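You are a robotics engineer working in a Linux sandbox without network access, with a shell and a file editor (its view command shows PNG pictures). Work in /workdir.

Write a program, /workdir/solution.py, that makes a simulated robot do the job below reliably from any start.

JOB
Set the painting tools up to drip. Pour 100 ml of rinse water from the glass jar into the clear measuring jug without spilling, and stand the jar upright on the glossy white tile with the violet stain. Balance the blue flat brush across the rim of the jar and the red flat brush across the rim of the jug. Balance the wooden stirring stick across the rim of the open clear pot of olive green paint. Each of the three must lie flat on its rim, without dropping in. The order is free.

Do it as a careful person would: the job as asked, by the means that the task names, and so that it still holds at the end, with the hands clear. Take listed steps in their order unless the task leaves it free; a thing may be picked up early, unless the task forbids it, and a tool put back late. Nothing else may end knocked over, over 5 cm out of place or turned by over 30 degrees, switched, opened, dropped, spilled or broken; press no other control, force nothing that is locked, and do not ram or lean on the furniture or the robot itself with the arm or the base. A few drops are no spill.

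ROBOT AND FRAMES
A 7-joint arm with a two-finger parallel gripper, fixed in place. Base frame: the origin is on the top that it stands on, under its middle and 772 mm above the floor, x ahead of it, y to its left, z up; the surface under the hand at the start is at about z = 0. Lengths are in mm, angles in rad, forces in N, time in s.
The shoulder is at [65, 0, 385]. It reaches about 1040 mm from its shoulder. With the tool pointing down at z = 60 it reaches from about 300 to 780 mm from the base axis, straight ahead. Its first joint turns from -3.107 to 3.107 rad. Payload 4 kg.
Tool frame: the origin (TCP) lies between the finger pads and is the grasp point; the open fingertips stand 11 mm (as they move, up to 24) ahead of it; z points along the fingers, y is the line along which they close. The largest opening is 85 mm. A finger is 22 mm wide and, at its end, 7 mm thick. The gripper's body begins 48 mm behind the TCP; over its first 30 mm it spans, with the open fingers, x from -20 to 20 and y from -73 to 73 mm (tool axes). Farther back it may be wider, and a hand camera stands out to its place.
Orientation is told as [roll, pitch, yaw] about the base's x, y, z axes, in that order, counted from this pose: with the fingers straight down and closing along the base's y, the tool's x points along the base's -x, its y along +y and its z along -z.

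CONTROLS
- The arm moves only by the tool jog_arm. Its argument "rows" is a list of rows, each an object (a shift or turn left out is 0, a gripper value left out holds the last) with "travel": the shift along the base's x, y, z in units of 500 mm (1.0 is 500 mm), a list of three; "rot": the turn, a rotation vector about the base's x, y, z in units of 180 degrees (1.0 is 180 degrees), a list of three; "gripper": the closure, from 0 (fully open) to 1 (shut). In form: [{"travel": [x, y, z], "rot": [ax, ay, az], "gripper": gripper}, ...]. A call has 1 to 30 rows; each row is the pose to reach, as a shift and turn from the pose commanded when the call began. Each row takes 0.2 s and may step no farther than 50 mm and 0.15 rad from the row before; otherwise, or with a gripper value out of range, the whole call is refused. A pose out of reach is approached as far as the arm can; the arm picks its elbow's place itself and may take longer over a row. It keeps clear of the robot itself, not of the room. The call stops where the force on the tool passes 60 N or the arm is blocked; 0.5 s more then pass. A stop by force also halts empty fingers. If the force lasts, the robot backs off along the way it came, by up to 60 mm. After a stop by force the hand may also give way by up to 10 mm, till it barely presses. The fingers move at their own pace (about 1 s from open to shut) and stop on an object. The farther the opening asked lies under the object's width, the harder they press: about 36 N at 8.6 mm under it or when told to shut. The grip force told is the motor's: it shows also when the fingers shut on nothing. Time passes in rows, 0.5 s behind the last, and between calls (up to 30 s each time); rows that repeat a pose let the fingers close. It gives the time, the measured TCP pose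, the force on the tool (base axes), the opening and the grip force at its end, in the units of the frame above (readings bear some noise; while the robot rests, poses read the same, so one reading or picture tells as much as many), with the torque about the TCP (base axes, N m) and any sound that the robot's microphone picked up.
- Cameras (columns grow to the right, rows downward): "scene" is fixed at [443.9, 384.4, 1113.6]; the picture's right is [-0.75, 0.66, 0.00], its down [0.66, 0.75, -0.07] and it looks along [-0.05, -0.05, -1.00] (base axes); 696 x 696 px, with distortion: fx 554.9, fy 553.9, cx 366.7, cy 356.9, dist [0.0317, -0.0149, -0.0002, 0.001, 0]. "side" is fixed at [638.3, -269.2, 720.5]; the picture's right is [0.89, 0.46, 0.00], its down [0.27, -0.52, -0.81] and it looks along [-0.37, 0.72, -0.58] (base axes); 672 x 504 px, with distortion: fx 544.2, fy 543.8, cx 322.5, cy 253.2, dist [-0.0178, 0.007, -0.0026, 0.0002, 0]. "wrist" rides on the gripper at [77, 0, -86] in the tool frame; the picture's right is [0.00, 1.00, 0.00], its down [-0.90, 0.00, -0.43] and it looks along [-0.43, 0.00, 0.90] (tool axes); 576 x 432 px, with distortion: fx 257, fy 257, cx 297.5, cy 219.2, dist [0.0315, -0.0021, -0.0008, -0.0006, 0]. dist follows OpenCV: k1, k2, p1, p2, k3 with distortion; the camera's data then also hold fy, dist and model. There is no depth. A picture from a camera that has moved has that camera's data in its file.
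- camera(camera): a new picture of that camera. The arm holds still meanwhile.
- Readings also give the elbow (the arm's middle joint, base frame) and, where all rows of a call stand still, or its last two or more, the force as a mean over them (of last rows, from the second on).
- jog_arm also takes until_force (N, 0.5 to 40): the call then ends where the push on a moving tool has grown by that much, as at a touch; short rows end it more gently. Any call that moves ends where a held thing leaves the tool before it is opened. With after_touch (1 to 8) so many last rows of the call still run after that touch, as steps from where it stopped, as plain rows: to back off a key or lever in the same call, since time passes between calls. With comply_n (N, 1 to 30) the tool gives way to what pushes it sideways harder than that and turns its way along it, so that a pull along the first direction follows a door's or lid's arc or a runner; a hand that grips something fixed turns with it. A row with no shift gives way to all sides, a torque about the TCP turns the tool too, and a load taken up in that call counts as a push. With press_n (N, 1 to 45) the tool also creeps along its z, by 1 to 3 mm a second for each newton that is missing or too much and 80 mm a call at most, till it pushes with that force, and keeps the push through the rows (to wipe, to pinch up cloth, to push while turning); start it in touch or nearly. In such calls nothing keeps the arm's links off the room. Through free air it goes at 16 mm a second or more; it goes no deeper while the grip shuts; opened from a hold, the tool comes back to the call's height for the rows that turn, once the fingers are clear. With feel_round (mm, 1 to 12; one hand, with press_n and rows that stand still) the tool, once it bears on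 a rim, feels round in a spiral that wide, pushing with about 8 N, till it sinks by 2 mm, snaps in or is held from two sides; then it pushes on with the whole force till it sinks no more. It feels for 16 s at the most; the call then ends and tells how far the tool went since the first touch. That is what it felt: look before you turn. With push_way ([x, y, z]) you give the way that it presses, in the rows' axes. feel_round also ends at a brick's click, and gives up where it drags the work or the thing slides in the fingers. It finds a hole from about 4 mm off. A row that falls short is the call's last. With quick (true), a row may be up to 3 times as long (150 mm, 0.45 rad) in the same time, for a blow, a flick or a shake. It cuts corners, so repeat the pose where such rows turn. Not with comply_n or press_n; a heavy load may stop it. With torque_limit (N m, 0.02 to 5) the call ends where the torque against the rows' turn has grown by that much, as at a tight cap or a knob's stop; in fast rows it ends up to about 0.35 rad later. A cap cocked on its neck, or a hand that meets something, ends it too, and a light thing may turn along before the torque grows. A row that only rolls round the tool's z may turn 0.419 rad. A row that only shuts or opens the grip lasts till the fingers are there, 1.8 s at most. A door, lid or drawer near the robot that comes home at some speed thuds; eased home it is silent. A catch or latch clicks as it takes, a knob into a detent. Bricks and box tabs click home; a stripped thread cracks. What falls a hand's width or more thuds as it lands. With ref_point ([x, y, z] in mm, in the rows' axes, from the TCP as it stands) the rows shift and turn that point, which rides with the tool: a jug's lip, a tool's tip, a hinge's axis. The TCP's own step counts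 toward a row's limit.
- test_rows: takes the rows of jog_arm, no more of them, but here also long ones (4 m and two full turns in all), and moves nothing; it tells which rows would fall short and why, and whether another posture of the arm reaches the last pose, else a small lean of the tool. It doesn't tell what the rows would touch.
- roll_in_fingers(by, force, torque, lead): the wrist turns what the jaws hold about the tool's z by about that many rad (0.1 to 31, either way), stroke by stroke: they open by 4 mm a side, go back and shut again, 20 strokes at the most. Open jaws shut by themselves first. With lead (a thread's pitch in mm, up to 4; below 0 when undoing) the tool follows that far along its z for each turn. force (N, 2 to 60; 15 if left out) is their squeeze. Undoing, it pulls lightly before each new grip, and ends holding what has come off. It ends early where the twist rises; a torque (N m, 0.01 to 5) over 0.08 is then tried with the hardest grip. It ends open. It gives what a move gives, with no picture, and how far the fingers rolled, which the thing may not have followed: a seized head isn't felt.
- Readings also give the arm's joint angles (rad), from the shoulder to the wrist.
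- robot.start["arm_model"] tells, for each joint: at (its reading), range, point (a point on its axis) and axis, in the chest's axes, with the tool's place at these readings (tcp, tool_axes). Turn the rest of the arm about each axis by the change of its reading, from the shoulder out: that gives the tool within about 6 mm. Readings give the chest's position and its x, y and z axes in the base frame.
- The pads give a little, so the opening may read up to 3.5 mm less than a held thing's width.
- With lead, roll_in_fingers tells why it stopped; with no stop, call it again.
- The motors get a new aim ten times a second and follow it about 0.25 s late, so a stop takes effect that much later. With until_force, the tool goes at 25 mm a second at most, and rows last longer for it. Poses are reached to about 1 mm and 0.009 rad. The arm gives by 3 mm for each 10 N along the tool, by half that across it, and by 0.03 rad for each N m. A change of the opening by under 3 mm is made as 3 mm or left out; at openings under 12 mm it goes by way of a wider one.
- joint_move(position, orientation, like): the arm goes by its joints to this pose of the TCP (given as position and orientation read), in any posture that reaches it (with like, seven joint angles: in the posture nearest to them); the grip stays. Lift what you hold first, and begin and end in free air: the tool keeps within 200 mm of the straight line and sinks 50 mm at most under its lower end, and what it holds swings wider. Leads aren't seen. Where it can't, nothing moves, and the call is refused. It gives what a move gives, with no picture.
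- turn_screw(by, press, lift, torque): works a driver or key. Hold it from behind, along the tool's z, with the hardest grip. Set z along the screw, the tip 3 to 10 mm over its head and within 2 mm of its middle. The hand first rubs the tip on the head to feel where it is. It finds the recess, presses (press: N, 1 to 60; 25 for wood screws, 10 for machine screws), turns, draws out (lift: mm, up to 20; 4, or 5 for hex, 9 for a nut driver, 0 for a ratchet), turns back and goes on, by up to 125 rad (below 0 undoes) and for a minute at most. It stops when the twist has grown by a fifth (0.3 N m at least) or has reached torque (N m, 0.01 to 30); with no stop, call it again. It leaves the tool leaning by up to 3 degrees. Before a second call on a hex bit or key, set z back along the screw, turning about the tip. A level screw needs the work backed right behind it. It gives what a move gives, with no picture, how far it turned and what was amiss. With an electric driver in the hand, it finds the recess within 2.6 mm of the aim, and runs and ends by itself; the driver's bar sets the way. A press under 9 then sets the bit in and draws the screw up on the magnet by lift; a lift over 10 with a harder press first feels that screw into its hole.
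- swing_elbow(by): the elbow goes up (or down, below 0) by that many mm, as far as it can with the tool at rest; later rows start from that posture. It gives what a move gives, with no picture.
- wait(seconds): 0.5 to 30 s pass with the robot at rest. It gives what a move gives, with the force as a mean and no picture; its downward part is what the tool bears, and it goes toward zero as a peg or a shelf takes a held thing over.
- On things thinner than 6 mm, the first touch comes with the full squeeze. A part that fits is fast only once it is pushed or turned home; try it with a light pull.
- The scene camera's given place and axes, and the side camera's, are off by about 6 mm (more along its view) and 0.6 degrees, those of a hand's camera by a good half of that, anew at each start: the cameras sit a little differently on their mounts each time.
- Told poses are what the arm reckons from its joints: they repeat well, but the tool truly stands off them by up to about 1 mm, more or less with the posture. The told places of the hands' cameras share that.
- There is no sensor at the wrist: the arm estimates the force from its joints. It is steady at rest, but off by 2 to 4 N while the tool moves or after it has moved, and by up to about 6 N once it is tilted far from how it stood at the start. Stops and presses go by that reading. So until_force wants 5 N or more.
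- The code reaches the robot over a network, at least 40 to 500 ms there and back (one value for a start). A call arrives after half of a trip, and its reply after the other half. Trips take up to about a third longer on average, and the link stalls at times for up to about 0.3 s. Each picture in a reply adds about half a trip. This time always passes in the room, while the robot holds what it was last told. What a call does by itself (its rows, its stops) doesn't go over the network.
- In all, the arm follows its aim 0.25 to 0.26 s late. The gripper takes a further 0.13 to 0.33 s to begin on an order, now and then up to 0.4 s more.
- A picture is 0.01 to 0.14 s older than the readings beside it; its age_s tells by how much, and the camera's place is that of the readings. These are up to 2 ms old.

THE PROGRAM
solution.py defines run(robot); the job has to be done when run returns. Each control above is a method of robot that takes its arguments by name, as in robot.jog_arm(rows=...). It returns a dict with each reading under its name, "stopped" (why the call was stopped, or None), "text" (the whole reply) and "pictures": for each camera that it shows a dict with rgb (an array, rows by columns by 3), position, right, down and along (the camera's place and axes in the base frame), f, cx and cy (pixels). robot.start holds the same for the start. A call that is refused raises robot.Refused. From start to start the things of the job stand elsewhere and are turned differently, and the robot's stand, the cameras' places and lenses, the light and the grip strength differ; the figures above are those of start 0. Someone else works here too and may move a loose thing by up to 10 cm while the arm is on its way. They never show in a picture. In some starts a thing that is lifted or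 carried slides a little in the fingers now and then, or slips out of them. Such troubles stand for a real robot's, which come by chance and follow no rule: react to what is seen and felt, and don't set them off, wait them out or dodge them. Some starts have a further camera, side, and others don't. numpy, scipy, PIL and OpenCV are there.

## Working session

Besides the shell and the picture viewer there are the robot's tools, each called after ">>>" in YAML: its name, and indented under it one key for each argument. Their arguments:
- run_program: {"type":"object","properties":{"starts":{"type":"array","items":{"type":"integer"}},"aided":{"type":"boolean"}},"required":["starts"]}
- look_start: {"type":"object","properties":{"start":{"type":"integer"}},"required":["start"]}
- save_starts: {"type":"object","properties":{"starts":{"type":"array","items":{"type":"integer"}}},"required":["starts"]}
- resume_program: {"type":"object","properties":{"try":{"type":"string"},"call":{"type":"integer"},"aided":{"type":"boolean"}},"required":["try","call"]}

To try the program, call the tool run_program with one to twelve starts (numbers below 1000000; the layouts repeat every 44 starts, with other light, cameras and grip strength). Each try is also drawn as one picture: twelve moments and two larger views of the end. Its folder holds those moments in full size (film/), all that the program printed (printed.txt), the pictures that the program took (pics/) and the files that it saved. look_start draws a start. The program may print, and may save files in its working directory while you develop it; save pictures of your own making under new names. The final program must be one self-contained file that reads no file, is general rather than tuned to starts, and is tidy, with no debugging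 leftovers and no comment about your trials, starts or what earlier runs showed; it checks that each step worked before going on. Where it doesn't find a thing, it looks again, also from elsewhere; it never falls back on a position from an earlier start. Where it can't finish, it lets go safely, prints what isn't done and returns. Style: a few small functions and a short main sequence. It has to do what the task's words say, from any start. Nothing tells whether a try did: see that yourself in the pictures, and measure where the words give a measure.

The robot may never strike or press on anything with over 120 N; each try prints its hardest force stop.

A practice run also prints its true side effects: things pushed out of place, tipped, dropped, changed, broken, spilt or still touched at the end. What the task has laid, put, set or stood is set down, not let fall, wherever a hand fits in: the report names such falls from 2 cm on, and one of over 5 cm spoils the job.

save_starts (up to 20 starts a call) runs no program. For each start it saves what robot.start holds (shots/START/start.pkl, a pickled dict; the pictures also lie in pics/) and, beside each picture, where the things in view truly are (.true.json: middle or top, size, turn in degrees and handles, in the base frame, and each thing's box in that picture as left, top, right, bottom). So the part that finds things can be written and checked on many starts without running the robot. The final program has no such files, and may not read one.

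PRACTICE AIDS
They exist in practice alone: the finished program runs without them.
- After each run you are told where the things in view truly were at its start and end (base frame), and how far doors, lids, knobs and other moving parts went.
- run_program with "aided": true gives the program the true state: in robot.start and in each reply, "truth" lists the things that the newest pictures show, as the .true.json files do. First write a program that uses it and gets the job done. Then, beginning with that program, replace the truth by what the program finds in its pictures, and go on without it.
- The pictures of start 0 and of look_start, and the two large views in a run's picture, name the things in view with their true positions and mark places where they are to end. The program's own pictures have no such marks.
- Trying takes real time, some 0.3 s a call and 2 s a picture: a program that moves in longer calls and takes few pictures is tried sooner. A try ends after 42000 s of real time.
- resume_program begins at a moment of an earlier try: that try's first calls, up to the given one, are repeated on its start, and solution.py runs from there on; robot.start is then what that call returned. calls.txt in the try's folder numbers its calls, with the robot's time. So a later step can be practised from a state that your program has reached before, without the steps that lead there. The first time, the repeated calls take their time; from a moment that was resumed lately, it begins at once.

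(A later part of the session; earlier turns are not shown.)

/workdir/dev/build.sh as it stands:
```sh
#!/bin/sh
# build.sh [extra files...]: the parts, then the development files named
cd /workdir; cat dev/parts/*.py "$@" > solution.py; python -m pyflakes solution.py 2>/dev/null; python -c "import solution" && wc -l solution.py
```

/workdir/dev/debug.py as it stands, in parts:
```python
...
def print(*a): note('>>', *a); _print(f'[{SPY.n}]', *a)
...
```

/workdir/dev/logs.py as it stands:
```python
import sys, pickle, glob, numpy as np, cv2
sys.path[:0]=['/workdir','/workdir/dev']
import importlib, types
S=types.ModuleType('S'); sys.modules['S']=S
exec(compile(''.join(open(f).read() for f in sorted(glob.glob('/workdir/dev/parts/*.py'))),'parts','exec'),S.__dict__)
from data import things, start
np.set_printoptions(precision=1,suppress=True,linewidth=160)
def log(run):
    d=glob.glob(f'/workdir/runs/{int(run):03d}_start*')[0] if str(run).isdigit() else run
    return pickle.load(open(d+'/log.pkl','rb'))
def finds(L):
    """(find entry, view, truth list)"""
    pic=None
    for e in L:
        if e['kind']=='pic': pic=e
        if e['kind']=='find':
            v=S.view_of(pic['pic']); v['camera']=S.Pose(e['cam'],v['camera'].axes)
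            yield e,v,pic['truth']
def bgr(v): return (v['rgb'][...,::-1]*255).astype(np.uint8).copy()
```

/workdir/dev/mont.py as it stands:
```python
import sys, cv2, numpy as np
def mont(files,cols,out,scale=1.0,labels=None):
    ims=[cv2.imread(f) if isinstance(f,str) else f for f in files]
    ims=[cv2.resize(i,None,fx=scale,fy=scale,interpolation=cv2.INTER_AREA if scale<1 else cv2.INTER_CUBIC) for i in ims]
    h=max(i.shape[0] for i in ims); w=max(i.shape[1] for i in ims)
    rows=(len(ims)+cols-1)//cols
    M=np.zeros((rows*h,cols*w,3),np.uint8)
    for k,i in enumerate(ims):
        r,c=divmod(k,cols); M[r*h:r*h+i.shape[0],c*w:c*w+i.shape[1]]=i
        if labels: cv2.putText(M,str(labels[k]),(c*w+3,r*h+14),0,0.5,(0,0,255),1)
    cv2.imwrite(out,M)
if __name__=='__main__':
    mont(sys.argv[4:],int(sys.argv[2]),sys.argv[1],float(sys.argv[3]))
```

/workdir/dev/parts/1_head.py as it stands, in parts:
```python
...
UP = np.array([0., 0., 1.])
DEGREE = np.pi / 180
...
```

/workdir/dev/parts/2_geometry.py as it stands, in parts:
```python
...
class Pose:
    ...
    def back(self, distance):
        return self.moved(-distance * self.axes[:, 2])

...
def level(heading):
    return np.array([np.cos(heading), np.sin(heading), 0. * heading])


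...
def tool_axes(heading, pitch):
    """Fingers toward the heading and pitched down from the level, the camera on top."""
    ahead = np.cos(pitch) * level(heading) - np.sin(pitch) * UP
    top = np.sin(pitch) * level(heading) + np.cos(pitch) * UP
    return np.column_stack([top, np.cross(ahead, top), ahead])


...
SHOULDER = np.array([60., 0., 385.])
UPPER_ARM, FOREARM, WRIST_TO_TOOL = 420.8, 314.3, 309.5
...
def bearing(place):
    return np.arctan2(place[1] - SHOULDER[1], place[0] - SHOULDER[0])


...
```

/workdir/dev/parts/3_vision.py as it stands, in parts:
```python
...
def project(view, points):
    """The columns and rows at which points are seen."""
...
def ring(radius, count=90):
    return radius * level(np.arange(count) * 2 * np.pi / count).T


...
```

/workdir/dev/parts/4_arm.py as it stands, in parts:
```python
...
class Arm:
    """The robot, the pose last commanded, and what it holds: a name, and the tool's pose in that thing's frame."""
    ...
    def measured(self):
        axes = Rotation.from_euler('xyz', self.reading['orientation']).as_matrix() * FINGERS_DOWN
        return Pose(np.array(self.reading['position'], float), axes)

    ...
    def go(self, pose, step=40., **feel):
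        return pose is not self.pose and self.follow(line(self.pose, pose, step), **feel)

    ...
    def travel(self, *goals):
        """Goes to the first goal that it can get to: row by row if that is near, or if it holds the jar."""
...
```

```bash
cd /workdir; cat > dev/trial_elbow.py <<'E'
def trial(robot):
    arm = Arm(robot)
    def show(tag):
        r = arm.reading; w = arm.measured().back(WRIST_TO_TOOL).place - SHOULDER; e = np.array(r['elbow']) - SHOULDER
        a = w / np.linalg.norm(w); s = level(bearing(w + SHOULDER) + np.pi / 2); u = np.cross(a, s)
        print(tag, r['position'], np.round(r['joint angles'], 2).tolist(), r['elbow'], 'swivel %.0f' % np.degrees(np.arctan2(e @ s, e @ u)), r['time'], r['stopped'], r['text'][:0])
    def P(r, z, b=.7, pitch=35, h=0): return Pose(SHOULDER * [1, 1, 0] + r * level(b) + z * UP, tool_axes(b + h, pitch * DEGREE))
    arm.travel(P(800, 260)); show('stage')
    for by in (-120,):
        arm.reading = robot.swing_elbow(by=by); show(f'swing {by}'); print(arm.reading['text'][:300])
    arm.go(P(880, 230)); show('880')
    arm.go(P(954, 200)); show('954')
    arm.go(P(800, 260)); show('back')
    arm.reading = robot.swing_elbow(by=-100); show('swing -100'); print(arm.reading['text'][:300])
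    arm.go(P(954, 200)); show('954')
    arm.go(P(800, 260)); show('back')
    arm.go(P(600, 260)); show('600')
    arm.reading = robot.swing_elbow(by=400); show('swing 400'); print(arm.reading['text'][:300])
    arm.go(P(800, 260)); show('back')
    arm.reading = robot.swing_elbow(by=-200); show('swing -200'); print(arm.reading['text'][:300])
    arm.go(P(954, 200)); show('954')
E
dev/build.sh dev/debug.py dev/trial_elbow.py
```

```text
998 solution.py
```

>>> run_program:
  starts: [22]
  aided: true

```text
start 22: the program ran to its end; ended at 40 s after 14 calls; force stops 0; side effects: stir stick lies in olive pot, not on its rim; picture: runs/014_start22/film.png
truly, at the start (base frame, mm): rinse jar middle [615.0, 464.0, 50.0], turned -151.0 degrees; measuring jug middle [419.0, 283.0, 73.0], turned -146.0 degrees; mixing tile middle [815.0, 642.0, 4.0], turned 114.0 degrees; flat brush middle [499.0, 622.0, 8.0], turned -132.0 degrees; stirring stick middle [304.0, 530.0, 2.0], turned 135.0 degrees; pot of olive paint middle [410.0, 491.0, 27.0], turned 139.0 degrees; flat brush middle [456.0, 651.0, 8.0], turned -137.0 degrees
truly, at the end (base frame, mm): rinse jar middle [615.0, 464.0, 50.0], turned -151.0 degrees; measuring jug middle [419.0, 283.0, 73.0], turned -146.0 degrees; mixing tile middle [815.0, 642.0, 4.0], turned 114.0 degrees; flat brush middle [499.0, 622.0, 8.0], turned -132.0 degrees; stirring stick middle [304.0, 530.0, 2.0], turned 135.0 degrees; pot of olive paint middle [410.0, 491.0, 27.0], turned 139.0 degrees; flat brush middle [456.0, 651.0, 8.0], turned -137.0 degrees; speed dial middle [474.0, 799.0, 81.0], turned to 0.0 degrees (shut 0.0, open 120.0)
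truly, parts that move: speed dial turns from 0 (shut) to 120 (open) degrees: 0 at the start, 0 to 0 on the way, 0 at the end
tact_force: [-0.3, 2.5, 1.6]
torque: [-0.38, 0.14, -0.46]
finger_gap: 85.3
finger_force: 0.0
joint angles: [0.169, 1.204, -1.14, 1.449, -0.983, -0.716, 1.742]
elbow: [447.0, 57.0, 540.7]
chest position: [-0.2, 0.1, 384.8
[4] 880 [733.6, 566.1, 230.0] [0.31, 1.32, -1.08, 1.09, -1.14, -0.59, 2.0] [450.2, 113.9, 493.9] swivel -60 15.5 None 
[5] 954 [790.1, 614.6, 200.5] [0.48, 1.48, -1.09, 0.59, -1.5, -0.52, 2.49] [434.0, 187.0, 429.0] swivel -64 17.0 None 
[6] back [672.2, 515.6, 260.7] [0.18, 1.17, -1.08, 1.45, -1.0, -0.67, 1.71] [441.0, 63.1, 552.9] swivel -56 19.6 None 
[7] swing -100 [672.1, 515.6, 259.6] [0.12, 1.42, -1.48, 1.44, -0.88, -0.96, 1.98] [473.8, 39.0, 453.1] swivel -82 21.2 None 
[7] time: 21.2
position: [672.1, 515.6, 259.6]
orientation: [0.0, 0.956, -2.442]
contact_force: [0.8, 3.1, 0.8]
torque: [-0.54, 0.11, -0.43]
finger_gap: 85.3
finger_force: 0.0
joint angles: [0.12, 1.422, -1.482, 1.443, -0.878, -0.956, 1.977]
elbow: [473.8, 39.0, 453.1]
chest position: [-0.2, 0.1, 384.8]
[8] 954 [789.6, 614.8, 199.8] [0.46, 1.57, -1.47, 0.59, -1.17, -0.64, 2.53] [440.8, 177.9, 391.2] swivel -85 23.7 None 
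[9] back [672.3, 514.1, 259.3] [0.12, 1.41, -1.47, 1.45, -0.88, -0.95, 1.96] [473.0, 37.1, 456.9] swivel -81 25.4 None 
[10] 600 [519.0, 387.2, 260.5] [-0.1, 1.35, -1.52, 2.16, -0.75, -1.29, 1.57] [465.9, -53.0, 481.0] swivel -80 28.1 None 
[11] swing 400 [518.2, 387.3, 259.9] [0.47, 0.63, -0.31, 2.18, -0.21, -0.63, 0.3] [282.0, 107.2, 725.9] swivel -12 31.6 None 
[11] time: 31.6
position: [518.2, 387.3, 259.9]
orientation: [0.0, 0.96, -2.442]
contact_force: [0.3, 2.0, 1.7]
torque: [-0.44, 0.18, -0.25]
finger_gap: 85.3
finger_force: 0.1
joint angles: [0.471, 0.63, -0.309, 2.18, -0.209, -0.627, 0.305]
elbow: [282.0, 107.2, 725.9]
out of reach, approached as far as 
[12] back [671.9, 516.2, 260.3] [0.63, 0.87, -0.12, 1.47, -0.33, -0.17, 0.4] [322.9, 185.9, 655.0] swivel -7 33.7 None 
[13] swing -200 [672.1, 515.3, 259.4] [0.12, 1.41, -1.46, 1.44, -0.88, -0.94, 1.96] [472.0, 39.1, 460.1] swivel -80 38.1 None 
[13] time: 38.1
position: [672.1, 515.3, 259.4]
orientation: [0.0, 0.958, -2.443]
contact_force: [-0.3, 2.8, 1.1]
torque: [-0.57, 0.09, -0.46]
finger_gap: 85.3
finger_force: 0.0
joint angles: [0.12, 1.407, -1.456, 1.445, -0.885, -0.939, 1.957]
elbow: [472.0, 39.1, 460.1]
chest position: [-0.2, 0.1, 384.8
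[14] 954 [789.7, 614.6, 200.3] [0.46, 1.57, -1.46, 0.59, -1.17, -0.64, 2.53] [440.9, 178.8, 390.9] swivel -85 39.9 None 
[14] real 33 s, cpu 0 s
```

```bash
cd /workdir; grep -E "swivel" runs/014_start22/printed.txt; grep -A14 "^\[11\] time" runs/014_start22/printed.txt | tail -6; python - <<'E'
import sys; sys.path.insert(0,'dev')
from logs import *
for e in log(14):
    if e['kind']=='swing_elbow': print(e['r']['text'][-250:], e['r'].keys())
E
```

```text
[2] stage [671.6, 515.3, 259.7] [0.66, 0.87, -0.07, 1.47, -0.2, -0.16, 0.23] [318.0, 193.0, 655.9] swivel -4 9.3 None 
[3] swing -120 [671.2, 515.3, 259.8] [0.17, 1.2, -1.14, 1.45, -0.98, -0.72, 1.74] [447.0, 57.0, 540.7] swivel -59 13.5 None 
[4] 880 [733.6, 566.1, 230.0] [0.31, 1.32, -1.08, 1.09, -1.14, -0.59, 2.0] [450.2, 113.9, 493.9] swivel -60 15.5 None 
[5] 954 [790.1, 614.6, 200.5] [0.48, 1.48, -1.09, 0.59, -1.5, -0.52, 2.49] [434.0, 187.0, 429.0] swivel -64 17.0 None 
[6] back [672.2, 515.6, 260.7] [0.18, 1.17, -1.08, 1.45, -1.0, -0.67, 1.71] [441.0, 63.1, 552.9] swivel -56 19.6 None 
[7] swing -100 [672.1, 515.6, 259.6] [0.12, 1.42, -1.48, 1.44, -0.88, -0.96, 1.98] [473.8, 39.0, 453.1] swivel -82 21.2 None 
[8] 954 [789.6, 614.8, 199.8] [0.46, 1.57, -1.47, 0.59, -1.17, -0.64, 2.53] [440.8, 177.9, 391.2] swivel -85 23.7 None 
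[9] back [672.3, 514.1, 259.3] [0.12, 1.41, -1.47, 1.45, -0.88, -0.95, 1.96] [473.0, 37.1, 456.9] swivel -81 25.4 None 
[10] 600 [519.0, 387.2, 260.5] [-0.1, 1.35, -1.52, 2.16, -0.75, -1.29, 1.57] [465.9, -53.0, 481.0] swivel -80 28.1 None 
[11] swing 400 [518.2, 387.3, 259.9] [0.47, 0.63, -0.31, 2.18, -0.21, -0.63, 0.3] [282.0, 107.2, 725.9] swivel -12 31.6 None 
[12] back [671.9, 516.2, 260.3] [0.63, 0.87, -0.12, 1.47, -0.33, -0.17, 0.4] [322.9, 185.9, 655.0] swivel -7 33.7 None 
[13] swing -200 [672.1, 515.3, 259.4] [0.12, 1.41, -1.46, 1.44, -0.88, -0.94, 1.96] [472.0, 39.1, 460.1] swivel -80 38.1 None 
[14] 954 [789.7, 614.6, 200.3] [0.46, 1.57, -1.46, 0.59, -1.17, -0.64, 2.53] [440.9, 178.8, 390.9] swivel -85 39.9 None 
out of reach, approached as far as 
[12] back [671.9, 516.2, 260.3] [0.63, 0.87, -0.12, 1.47, -0.33, -0.17, 0.4] [322.9, 185.9, 655.0] swivel -7 33.7 None 
[13] swing -200 [672.1, 515.3, 259.4] [0.12, 1.41, -1.46, 1.44, -0.88, -0.94, 1.96] [472.0, 39.1, 460.1] swivel -80 38.1 None 
[13] time: 38.1
position: [672.1, 515.3, 259.4]
orientation: [0.0, 0.958, -2.443]
: [-0.38, 0.14, -0.46]
finger_gap: 85.3
finger_force: 0.0
joint angles: [0.169, 1.204, -1.14, 1.449, -0.983, -0.716, 1.742]
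elbow: [447.0, 57.0, 540.7]
chest position: [-0.2, 0.1, 384.8]
chest axes: [[1.0, 0.0, 0.0], [0.0, 1.0, 0.0], [0.0, 0.0, 1.0]] dict_keys(['stopped', 'text', 'time', 'position', 'orientation', 'contact_force', 'torque', 'finger_gap', 'finger_force', 'joint angles', 'elbow', 'chest position', 'chest axes', 'truth'])
: [-0.54, 0.11, -0.43]
finger_gap: 85.3
finger_force: 0.0
joint angles: [0.12, 1.422, -1.482, 1.443, -0.878, -0.956, 1.977]
elbow: [473.8, 39.0, 453.1]
chest position: [-0.2, 0.1, 384.8]
chest axes: [[1.0, 0.0, 0.0], [0.0, 1.0, 0.0], [0.0, 0.0, 1.0]] dict_keys(['stopped', 'text', 'time', 'position', 'orientation', 'contact_force', 'torque', 'finger_gap', 'finger_force', 'joint angles', 'elbow', 'chest position', 'chest axes', 'truth'])
0.1
joint angles: [0.471, 0.63, -0.309, 2.18, -0.209, -0.627, 0.305]
elbow: [282.0, 107.2, 725.9]
out of reach, approached as far as the arm can: row 1
chest position: [-0.2, 0.1, 384.8]
chest axes: [[1.0, 0.0, 0.0], [0.0, 1.0, 0.0], [0.0, 0.0, 1.0]] dict_keys(['stopped', 'text', 'time', 'position', 'orientation', 'contact_force', 'torque', 'finger_gap', 'finger_force', 'joint angles', 'elbow', 'out of reach, approached as far as the arm can', 'chest position', 'chest axes', 'truth'])
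: [-0.57, 0.09, -0.46]
finger_gap: 85.3
finger_force: 0.0
joint angles: [0.12, 1.407, -1.456, 1.445, -0.885, -0.939, 1.957]
elbow: [472.0, 39.1, 460.1]
chest position: [-0.2, 0.1, 384.8]
chest axes: [[1.0, 0.0, 0.0], [0.0, 1.0, 0.0], [0.0, 0.0, 1.0]] dict_keys(['stopped', 'text', 'time', 'position', 'orientation', 'contact_force', 'torque', 'finger_gap', 'finger_force', 'joint angles', 'elbow', 'chest position', 'chest axes', 'truth'])
```

```bash
cd /workdir; for s in 33 34 3 22 7 1; do echo == $s; grep -n "find jug" runs/013_start$s/trace.txt | cut -d: -f2 | awk '{printf "%s %s s%s %s off%s | ", $1,$5,$7,($8=="NONE"?"NONE":""),$NF} END{print ""}'; done; cat dev/showfinds.py
```

```text
== 33
[33 0.63 s1.0  off7 | [83 0.36 s1.0 NONE off1 | [87 0.40 s1.0  off1 | [93 0.36 s0.5  off42 | [99 0.40 s1.0  off0 | [105 0.35 s0.5  off42 | [114 0.40 s1.0  off1 | [120 0.34 s0.5  off125 | [126 0.39 s1.0 NONE off0 | [130 0.39 s1.0 NONE off2 | [134 0.40 s1.0  off1 | [140 0.34 s0.5  off123 | [148 0.31 s1.0 NONE off92 | [152 0.39 s1.0 NONE off0 | [156 0.40 s1.0  off2 | [162 0.38 s0.5  off117 | [168 0.32 s1.0 NONE off97 | [172 0.38 s1.0 NONE off2 | [176 0.41 s1.0  off1 | [182 0.37 s0.5  off118 | [190 0.31 s1.0 NONE off98 | [194 0.40 s1.0 NONE off1 | [198 0.41 s1.0  off1 | [204 0.30 s0.5  off74 | [210 0.31 s1.0 NONE off97 | [214 0.39 s1.0 NONE off2 | [218 0.39 s1.0 NONE off1 | [231 0.27 s1.0 NONE off6 | [235 0.37 s1.0 NONE off7 | [239 0.33 s1.0 NONE off30 | [243 0.23 s1.0 NONE off81 | [247 0.26 s1.0 NONE off33 | [251 0.20 s1.0 NONE off13 | [255 0.25 s1.0 NONE off11 | [259 0.20 s1.0 NONE off65 | [268 0.32 s1.0 NONE off98 | [272 0.39 s1.0 NONE off2 | [276 0.41 s1.0  off1 | [282 0.32 s0.5  off1 | [291 0.30 s1.0 NONE off133 | [295 0.39 s1.0 NONE off1 | [299 0.41 s1.0  off1 | [305 0.35 s0.5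  off1 | [314 0.31 s1.0 NONE off134 | [318 0.36 s1.0 NONE off1 | [322 0.36 s1.0 NONE off1 | [335 0.26 s1.0 NONE off6 | [339 0.34 s1.0 NONE off8 | [343 0.27 s1.0 NONE off26 | [347 0.28 s1.0 NONE off30 | [351 0.24 s1.0 NONE off9 | [355 0.18 s1.0 NONE off68 | [359 0.32 s1.0 NONE off29 | [363 0.23 s1.0 NONE off81 | [372 0.39 s1.0 NONE off2 | [376 0.29 s1.0 NONE off1 | [380 0.29 s1.0 NONE off95 | [393 0.24 s1.0 NONE off6 | [397 0.35 s1.0 NONE off7 | [401 0.24 s1.0 NONE off27 | [405 0.18 s1.0 NONE off67 | [409 0.25 s1.0 NONE off77 | [413 0.24 s1.0 NONE off30 | [417 0.13 s1.0 NONE off36 | [421 0.20 s1.0 NONE off20 | [1158 0.52 s1.0  off1 | [1164 0.34 s0.5  off1 | [1176 0.43 s0.6  off1 | [1420 0.42 s0.6  off1 | 
== 34
[33 0.66 s1.0  off3 | [83 0.47 s1.0  off1 | [89 0.38 s0.5  off1 | [98 0.40 s1.0 NONE off1 | [102 0.30 s1.0 NONE off134 | [106 0.27 s1.0 NONE off127 | [120 0.48 s1.0  off4 | [126 0.41 s0.5  off1 | [134 0.43 s1.0  off0 | [140 0.41 s0.5  off1 | [148 0.42 s1.0  off0 | [154 0.39 s0.5  off0 | [162 0.44 s1.0  off0 | [168 0.39 s0.5  off0 | [178 0.42 s1.0  off1 | [184 0.40 s0.5  off1 | [192 0.43 s1.0  off0 | [198 0.39 s0.5  off2 | [206 0.43 s1.0  off1 | [212 0.39 s0.5  off0 | [220 0.43 s1.0  off1 | [226 0.40 s0.5  off2 | [235 0.43 s1.0  off0 | [241 0.37 s0.5  off2 | [251 0.42 s1.0  off1 | [257 0.36 s0.5  off1 | [265 0.41 s1.0  off0 | [271 0.37 s0.5  off1 | [279 0.44 s1.0  off0 | [285 0.34 s0.5  off1 | [294 0.43 s1.0  off1 | [300 0.35 s0.5  off2 | [454 0.50 s1.0  off1 | [460 0.37 s0.5  off0 | [472 0.45 s0.6  off1 | [493 0.44 s0.6  off0 | 
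== 3
[33 0.58 s1.0  off7 | [83 0.48 s1.0  off1 | [89 0.34 s0.5  off120 | [95 0.47 s1.0  off0 | [101 0.33 s0.5  off120 | [110 0.40 s1.0 NONE off0 | [114 0.36 s1.0 NONE off1 | [118 0.40 s1.0 NONE off1 | [132 0.40 s1.0  off8 | [138 0.38 s0.5  off0 | [147 0.43 s1.0  off0 | [153 0.35 s0.5  off1 | [318 0.54 s1.0  off1 | [324 0.37 s0.5  off1 | [336 0.40 s0.6  off2 | [638 0.40 s0.6  off0 | 
== 22
[35 0.64 s1.0  off2 | [85 0.38 s1.0 NONE off1 | [89 0.47 s1.0  off1 | [95 0.31 s0.5  off56 | [101 0.38 s1.0 NONE off2 | [105 0.47 s1.0  off1 | [111 0.32 s0.5  off1 | [120 0.37 s1.0 NONE off137 | [124 0.41 s1.0  off0 | [130 0.33 s0.5  off140 | [136 0.36 s1.0 NONE off138 | [140 0.42 s1.0  off0 | [146 0.35 s0.5  off1 | [155 0.38 s1.0 NONE off137 | [159 0.43 s1.0  off0 | [165 0.37 s0.5  off1 | [174 0.39 s1.0 NONE off138 | [178 0.42 s1.0  off0 | [184 0.36 s0.5  off1 | [327 0.49 s1.0  off2 | [333 0.37 s0.5  off2 | [345 0.42 s0.6  off1 | [366 0.42 s0.6  off1 | 
== 7
[33 0.66 s1.0  off20 | [83 0.55 s1.0  off1 | [89 0.35 s0.5  off123 | [95 0.55 s1.0  off0 | [101 0.34 s0.5  off121 | [110 0.56 s1.0  off1 | [116 0.38 s0.5  off2 | [125 0.55 s1.0  off0 | [131 0.31 s0.5  off3 | [139 0.55 s1.0  off0 | [145 0.31 s0.5  off3 | [153 0.55 s1.0  off0 | [159 0.34 s0.5  off2 | [169 0.56 s1.0  off0 | [175 0.33 s0.5  off3 | [334 0.46 s1.0  off1 | [340 0.38 s0.5  off1 | [352 0.45 s0.6  off0 | [411 0.45 s0.6  off0 | 
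== 1
[37 0.56 s1.0  off9 | [90 0.48 s1.0  off1 | [96 0.38 s0.5  off2 | [104 0.42 s1.0  off9 | [110 0.38 s0.5  off3 | [119 0.43 s1.0  off0 | [125 0.33 s0.5  off3 | [452 0.51 s1.0  off5 | [458 0.31 s0.5  off1 | [470 0.43 s0.6  off2 | [494 0.42 s0.6  off0 | 
import sys; sys.path.insert(0,'/workdir/dev')
from logs import *
from mont import mont
# showfinds.py name run:start[:max] ...
ims=[]; labs=[]
for a in sys.argv[2:]:
    r,s,*m=a.split(':'); k=0
    for e,v,t in finds(log(f'/workdir/runs/{int(r):03d}_start{s}')):
        if e['name'] not in sys.argv[1].split(','): continue
        k+=1
        if m and not (int(m[0].split('-')[0])<=k<=int(m[0].split('-')[-1])): continue
        im=bgr(v); p=S.project(v,e['near'][0]+S.TOP[e['name']]*S.UP); cv2.circle(im,tuple(p.astype(int)),3,(0,0,255),-1)
        if e['got']: p=S.project(v,e['got'][0]+S.TOP[e['name']]*S.UP); cv2.circle(im,tuple(p.astype(int)),2,(0,255,0),-1)
        ims.append(im); labs.append(f"{s} {e['name']} {e['score']:.2f}")
mont(ims,4,'/workdir/view/m.png',.7,labs)
```

```bash
cd /workdir; python dev/showfinds.py jug 13:33:2-5 13:3:2-3 13:22:3-4 13:7:2-3 13:34:2-3
```

```text
(no output)
```

View /workdir/view/m.png

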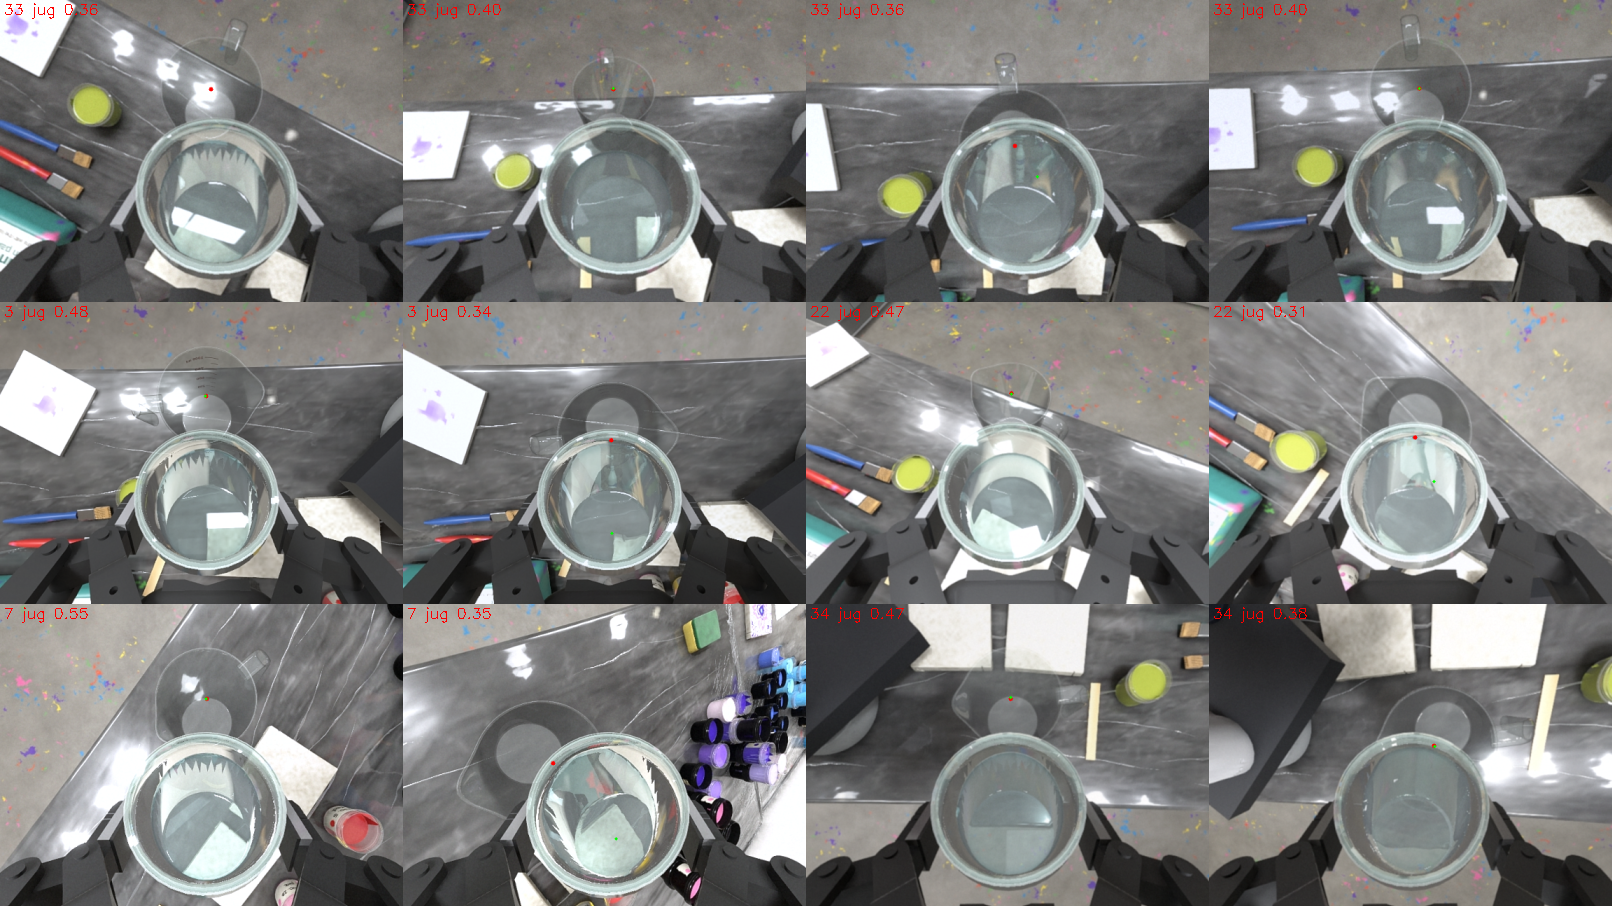

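```bash
cd /workdir; for s in 33 3 7 1 20; do echo == $s; grep "find jar" runs/013_start$s/trace.txt | awk '{printf "%d:%s %s s%s %s off%s | ", NR,$1,$5,$7,($8=="NONE"?"NONE":""),$NF} END{print ""}' | cut -c1-900; done; python dev/showfinds.py jar 13:33:9-12 13:3:7-10 13:7:7-10 13:1:7-10
```

```text
== 33
1:[13 0.81 s1.0  off3 | 2:[18 0.81 s1.0  off7 | 3:[23 0.82 s1.0  off0 | 4:[28 0.82 s1.0  off6 | 5:[64 0.75 s1.0  off3 | 6:[70 0.75 s0.5  off2 | 7:[456 0.67 s1.0  off2 | 8:[480 0.49 s1.0 NONE off12 | 9:[485 0.54 s1.0  off6 | 10:[491 0.26 s0.5  off39 | 11:[497 0.48 s1.0 NONE off14 | 12:[502 0.49 s1.0 NONE off1 | 13:[507 0.48 s1.0 NONE off0 | 14:[587 0.33 s1.0 NONE off26 | 15:[609 0.34 s1.0 NONE off44 | 16:[628 0.24 s1.0 NONE off45 | 17:[653 0.32 s1.0 NONE off16 | 18:[671 0.35 s1.0 NONE off41 | 19:[714 0.29 s1.0 NONE off66 | 20:[733 0.36 s1.0 NONE off36 | 21:[776 0.35 s1.0 NONE off68 | 22:[785 0.48 s1.0 NONE off6 | 23:[790 0.50 s1.0 NONE off1 | 24:[795 0.48 s1.0 NONE off1 | 25:[845 0.25 s1.0 NONE off36 | 26:[870 0.32 s1.0 NONE off15 | 27:[892 0.33 s1.0 NONE off44 | 28:[920 0.34 s1.0 NONE off26 | 29:[938 0.35 s1.0 NONE off41 | 30:[981 0.30 s1.0 NONE off28 | 31:[1000 0.36 s1.0 NONE off36 | 32
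== 3
1:[13 0.83 s1.0  off8 | 2:[18 0.80 s1.0  off4 | 3:[23 0.83 s1.0  off0 | 4:[28 0.81 s1.0  off4 | 5:[64 0.78 s1.0  off4 | 6:[70 0.74 s0.5  off1 | 7:[190 0.60 s1.0  off2 | 8:[214 0.55 s1.0  off6 | 9:[220 0.26 s0.5  off8 | 10:[226 0.53 s1.0  off3 | 11:[232 0.26 s0.5  off11 | 12:[244 0.46 s0.6  off10 | 13:[341 0.43 s1.0 NONE off3 | 14:[346 0.29 s1.0 NONE off3 | 15:[351 0.37 s1.0 NONE off2 | 16:[366 0.30 s1.0 NONE off28 | 17:[373 0.31 s1.0 NONE off35 | 18:[380 0.34 s1.0 NONE off56 | 19:[390 0.32 s1.0 NONE off70 | 20:[395 0.37 s1.0 NONE off22 | 21:[402 0.32 s1.0 NONE off41 | 22:[407 0.32 s1.0 NONE off62 | 23:[419 0.32 s1.0 NONE off29 | 24:[426 0.44 s1.0 NONE off2 | 25:[431 0.29 s1.0 NONE off2 | 26:[436 0.37 s1.0 NONE off2 | 27:[451 0.30 s1.0 NONE off27 | 28:[458 0.32 s1.0 NONE off35 | 29:[465 0.34 s1.0 NONE off56 | 30:[475 0.32 s1.0 NONE off71 | 31:[480 0.48 s1.0 NONE off14 | 32:[485 0.47 s1.0 
== 7
1:[13 0.82 s1.0  off3 | 2:[18 0.83 s1.0  off3 | 3:[23 0.83 s1.0  off0 | 4:[28 0.84 s1.0  off3 | 5:[64 0.79 s1.0  off3 | 6:[70 0.76 s0.5  off1 | 7:[215 0.51 s1.0  off0 | 8:[242 0.53 s1.0  off11 | 9:[248 0.23 s0.5 NONE off12 | 10:[254 0.50 s1.0  off1 | 11:[260 0.24 s0.5 NONE off14 | 12:[272 0.43 s0.6  off9 | 13:[360 0.37 s1.0 NONE off2 | 14:[365 0.35 s1.0 NONE off23 | 15:[373 0.34 s1.0 NONE off2 | 16:[388 0.51 s1.0  off16 | 17:[397 0.49 s0.6  off0 | 
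== 1
1:[17 0.85 s1.0  off3 | 2:[22 0.84 s1.0  off4 | 3:[27 0.84 s1.0  off0 | 4:[32 0.83 s1.0  off4 | 5:[71 0.80 s1.0  off1 | 6:[77 0.77 s0.5  off1 | 7:[162 0.67 s1.0  off1 | 8:[189 0.55 s1.0  off8 | 9:[195 0.28 s0.5  off62 | 10:[201 0.52 s1.0  off10 | 11:[207 0.24 s0.5 NONE off68 | 12:[213 0.55 s1.0  off10 | 13:[219 0.28 s0.5  off62 | 14:[225 0.53 s1.0  off10 | 15:[231 0.23 s0.5 NONE off69 | 16:[237 0.55 s1.0  off10 | 17:[243 0.28 s0.5  off61 | 18:[251 0.52 s1.0  off10 | 19:[257 0.23 s0.5 NONE off68 | 20:[263 0.55 s1.0  off10 | 21:[269 0.28 s0.5  off62 | 22:[275 0.53 s1.0  off10 | 23:[281 0.23 s0.5 NONE off69 | 24:[287 0.55 s1.0  off10 | 25:[293 0.27 s0.5  off61 | 26:[299 0.52 s1.0  off10 | 27:[305 0.24 s0.5 NONE off68 | 28:[313 0.55 s1.0  off10 | 29:[319 0.28 s0.5  off62 | 30:[325 0.53 s1.0  off10 | 31:[331 0.24 s0.5 NONE off68 | 32:[337 0.55 s1.0  off10 | 33:[343 0.27 s0.5  off62 | 34:[349 
== 20
1:[15 0.84 s1.0  off2 | 2:[20 0.85 s1.0  off3 | 3:[25 0.85 s1.0  off0 | 4:[30 0.83 s1.0  off3 | 5:[66 0.81 s1.0  off3 | 6:[72 0.76 s0.5  off0 | 7:[157 0.68 s1.0  off6 | 8:[183 0.46 s1.0 NONE off12 | 9:[188 0.54 s1.0  off9 | 10:[194 0.26 s0.5  off47 | 11:[200 0.52 s1.0  off1 | 12:[206 0.27 s0.5  off47 | 13:[218 0.51 s0.6  off8 | 14:[289 0.44 s1.0 NONE off2 | 15:[294 0.30 s1.0 NONE off9 | 16:[299 0.37 s1.0 NONE off39 | 17:[313 0.34 s1.0 NONE off24 | 18:[318 0.30 s1.0 NONE off31 | 19:[323 0.36 s1.0 NONE off44 | 20:[328 0.33 s1.0 NONE off18 | 21:[333 0.48 s1.0 NONE off9 | 22:[338 0.29 s1.0 NONE off13 | 23:[343 0.39 s1.0 NONE off28 | 24:[348 0.39 s1.0 NONE off28 | 25:[355 0.38 s1.0 NONE off1 | 26:[360 0.38 s1.0 NONE off39 | 27:[365 0.32 s1.0 NONE off36 | 28:[379 0.34 s1.0 NONE off24 | 29:[384 0.30 s1.0 NONE off30 | 30:[389 0.36 s1.0 NONE off44 | 31:[394 0.33 s1.0 NONE off17 | 32:[399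 0.47 s1.
```

View /workdir/view/m.png

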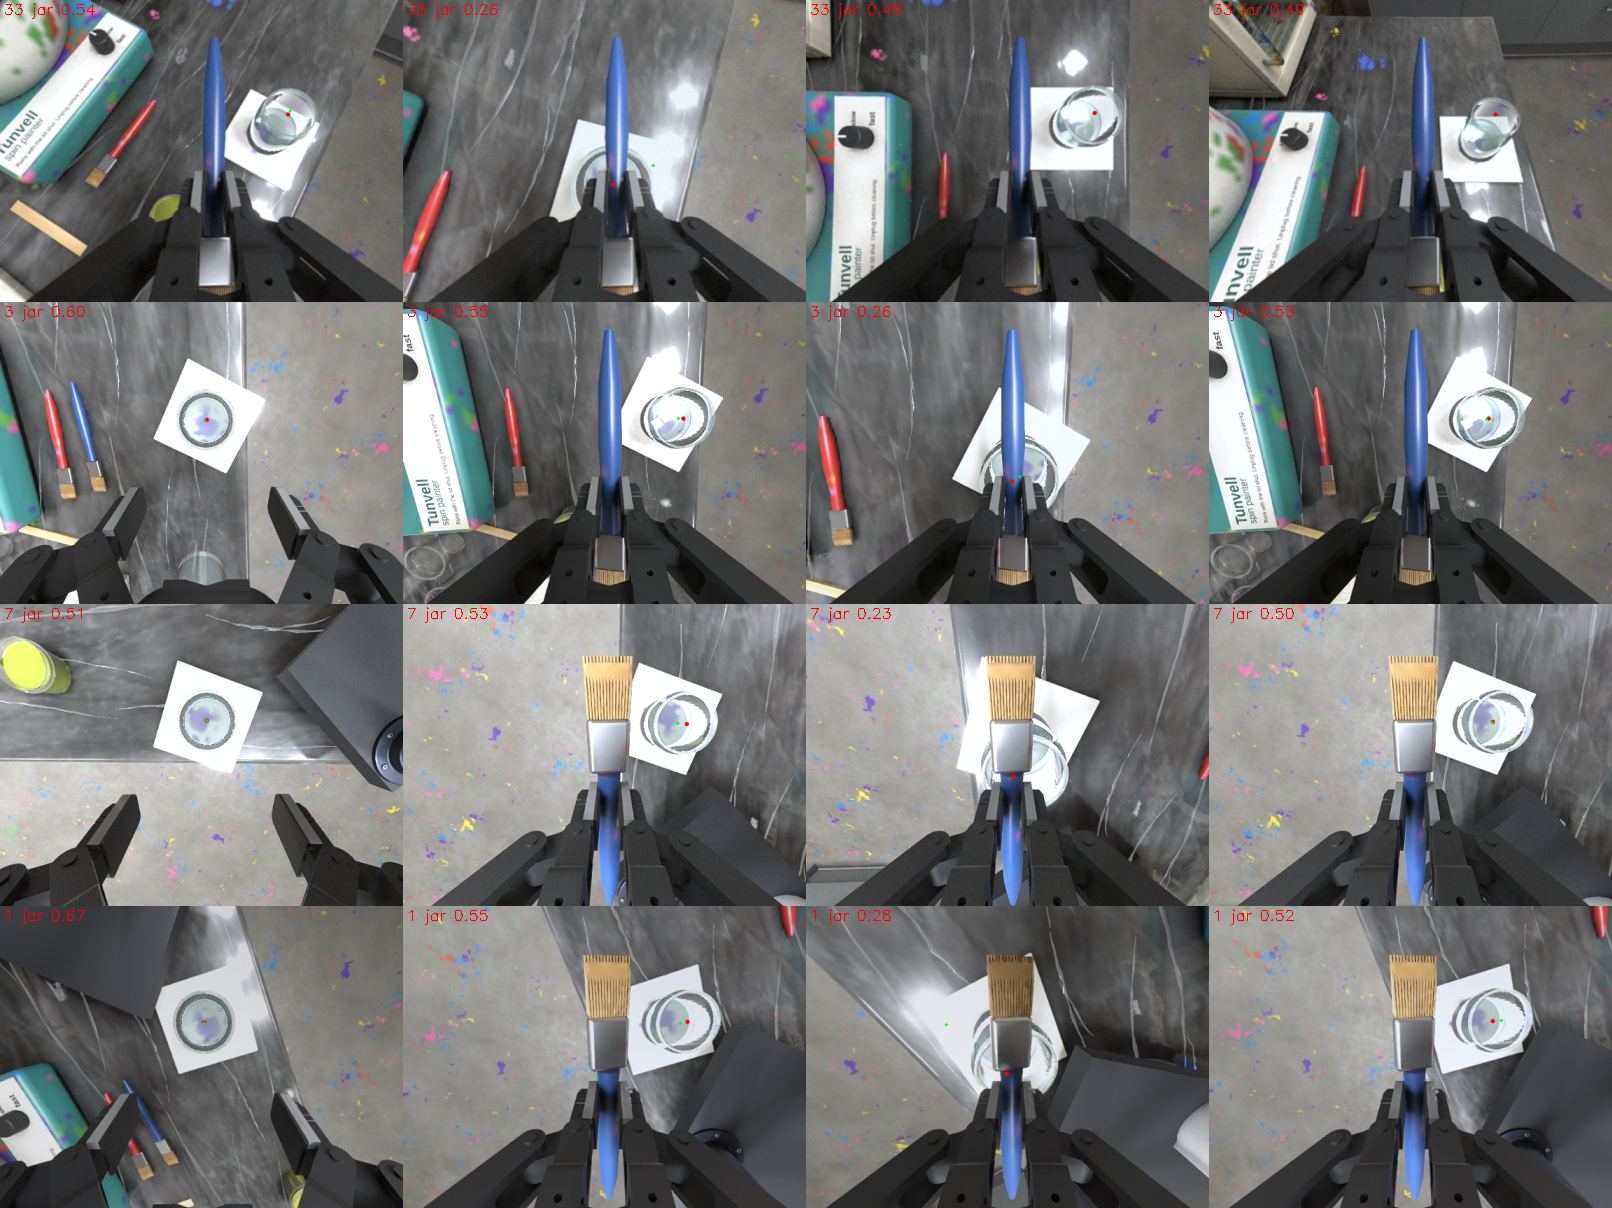

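```bash
cd /workdir/dev; cat > t_jt.py <<'E'
from logs import *
ims=[]
for s,ks in ((33,(7,9,11,13)),(3,(7,8,13,14)),(7,(8,13,14,15)),(1,(8,9)),(20,(8,9))):
    k=0
    for e,v,t in finds(log(f'/workdir/runs/013_start{s}')):
        if e['name']!='jar': continue
        k+=1
        if k not in ks: continue
        j=[x for x in t if x['name']=='rinse jar'] if t else []
        if j: c=np.array(j[0]['centre'],float)-[0,0,50]
        p=S.project(v,c+50*S.UP); x,y=int(p[0])-80,int(p[1])-80
        im=cv2.resize(cv2.getRectSubPix(bgr(v),(160,160),(x+79.5,y+79.5)),None,fx=2.5,fy=2.5,interpolation=cv2.INTER_CUBIC)
        for z,r,col in ((0,40,(0,0,255)),(100,37.2,(0,200,0)),(35,37,(255,0,0))):
            for q in S.project(v,c+z*S.UP+S.ring(r,24)): cv2.circle(im,tuple(np.int32((q-[x,y]+.5)*2.5)),1,col,-1)
        cv2.putText(im,f'{s} {k}',(5,20),0,.6,(0,0,255),2); ims.append(im)
cv2.imwrite('/workdir/view/m.png',np.vstack([np.hstack(ims[i:i+4]) for i in range(0,len(ims),4)]))
E
python t_jt.py
```

```text
(no output)
```

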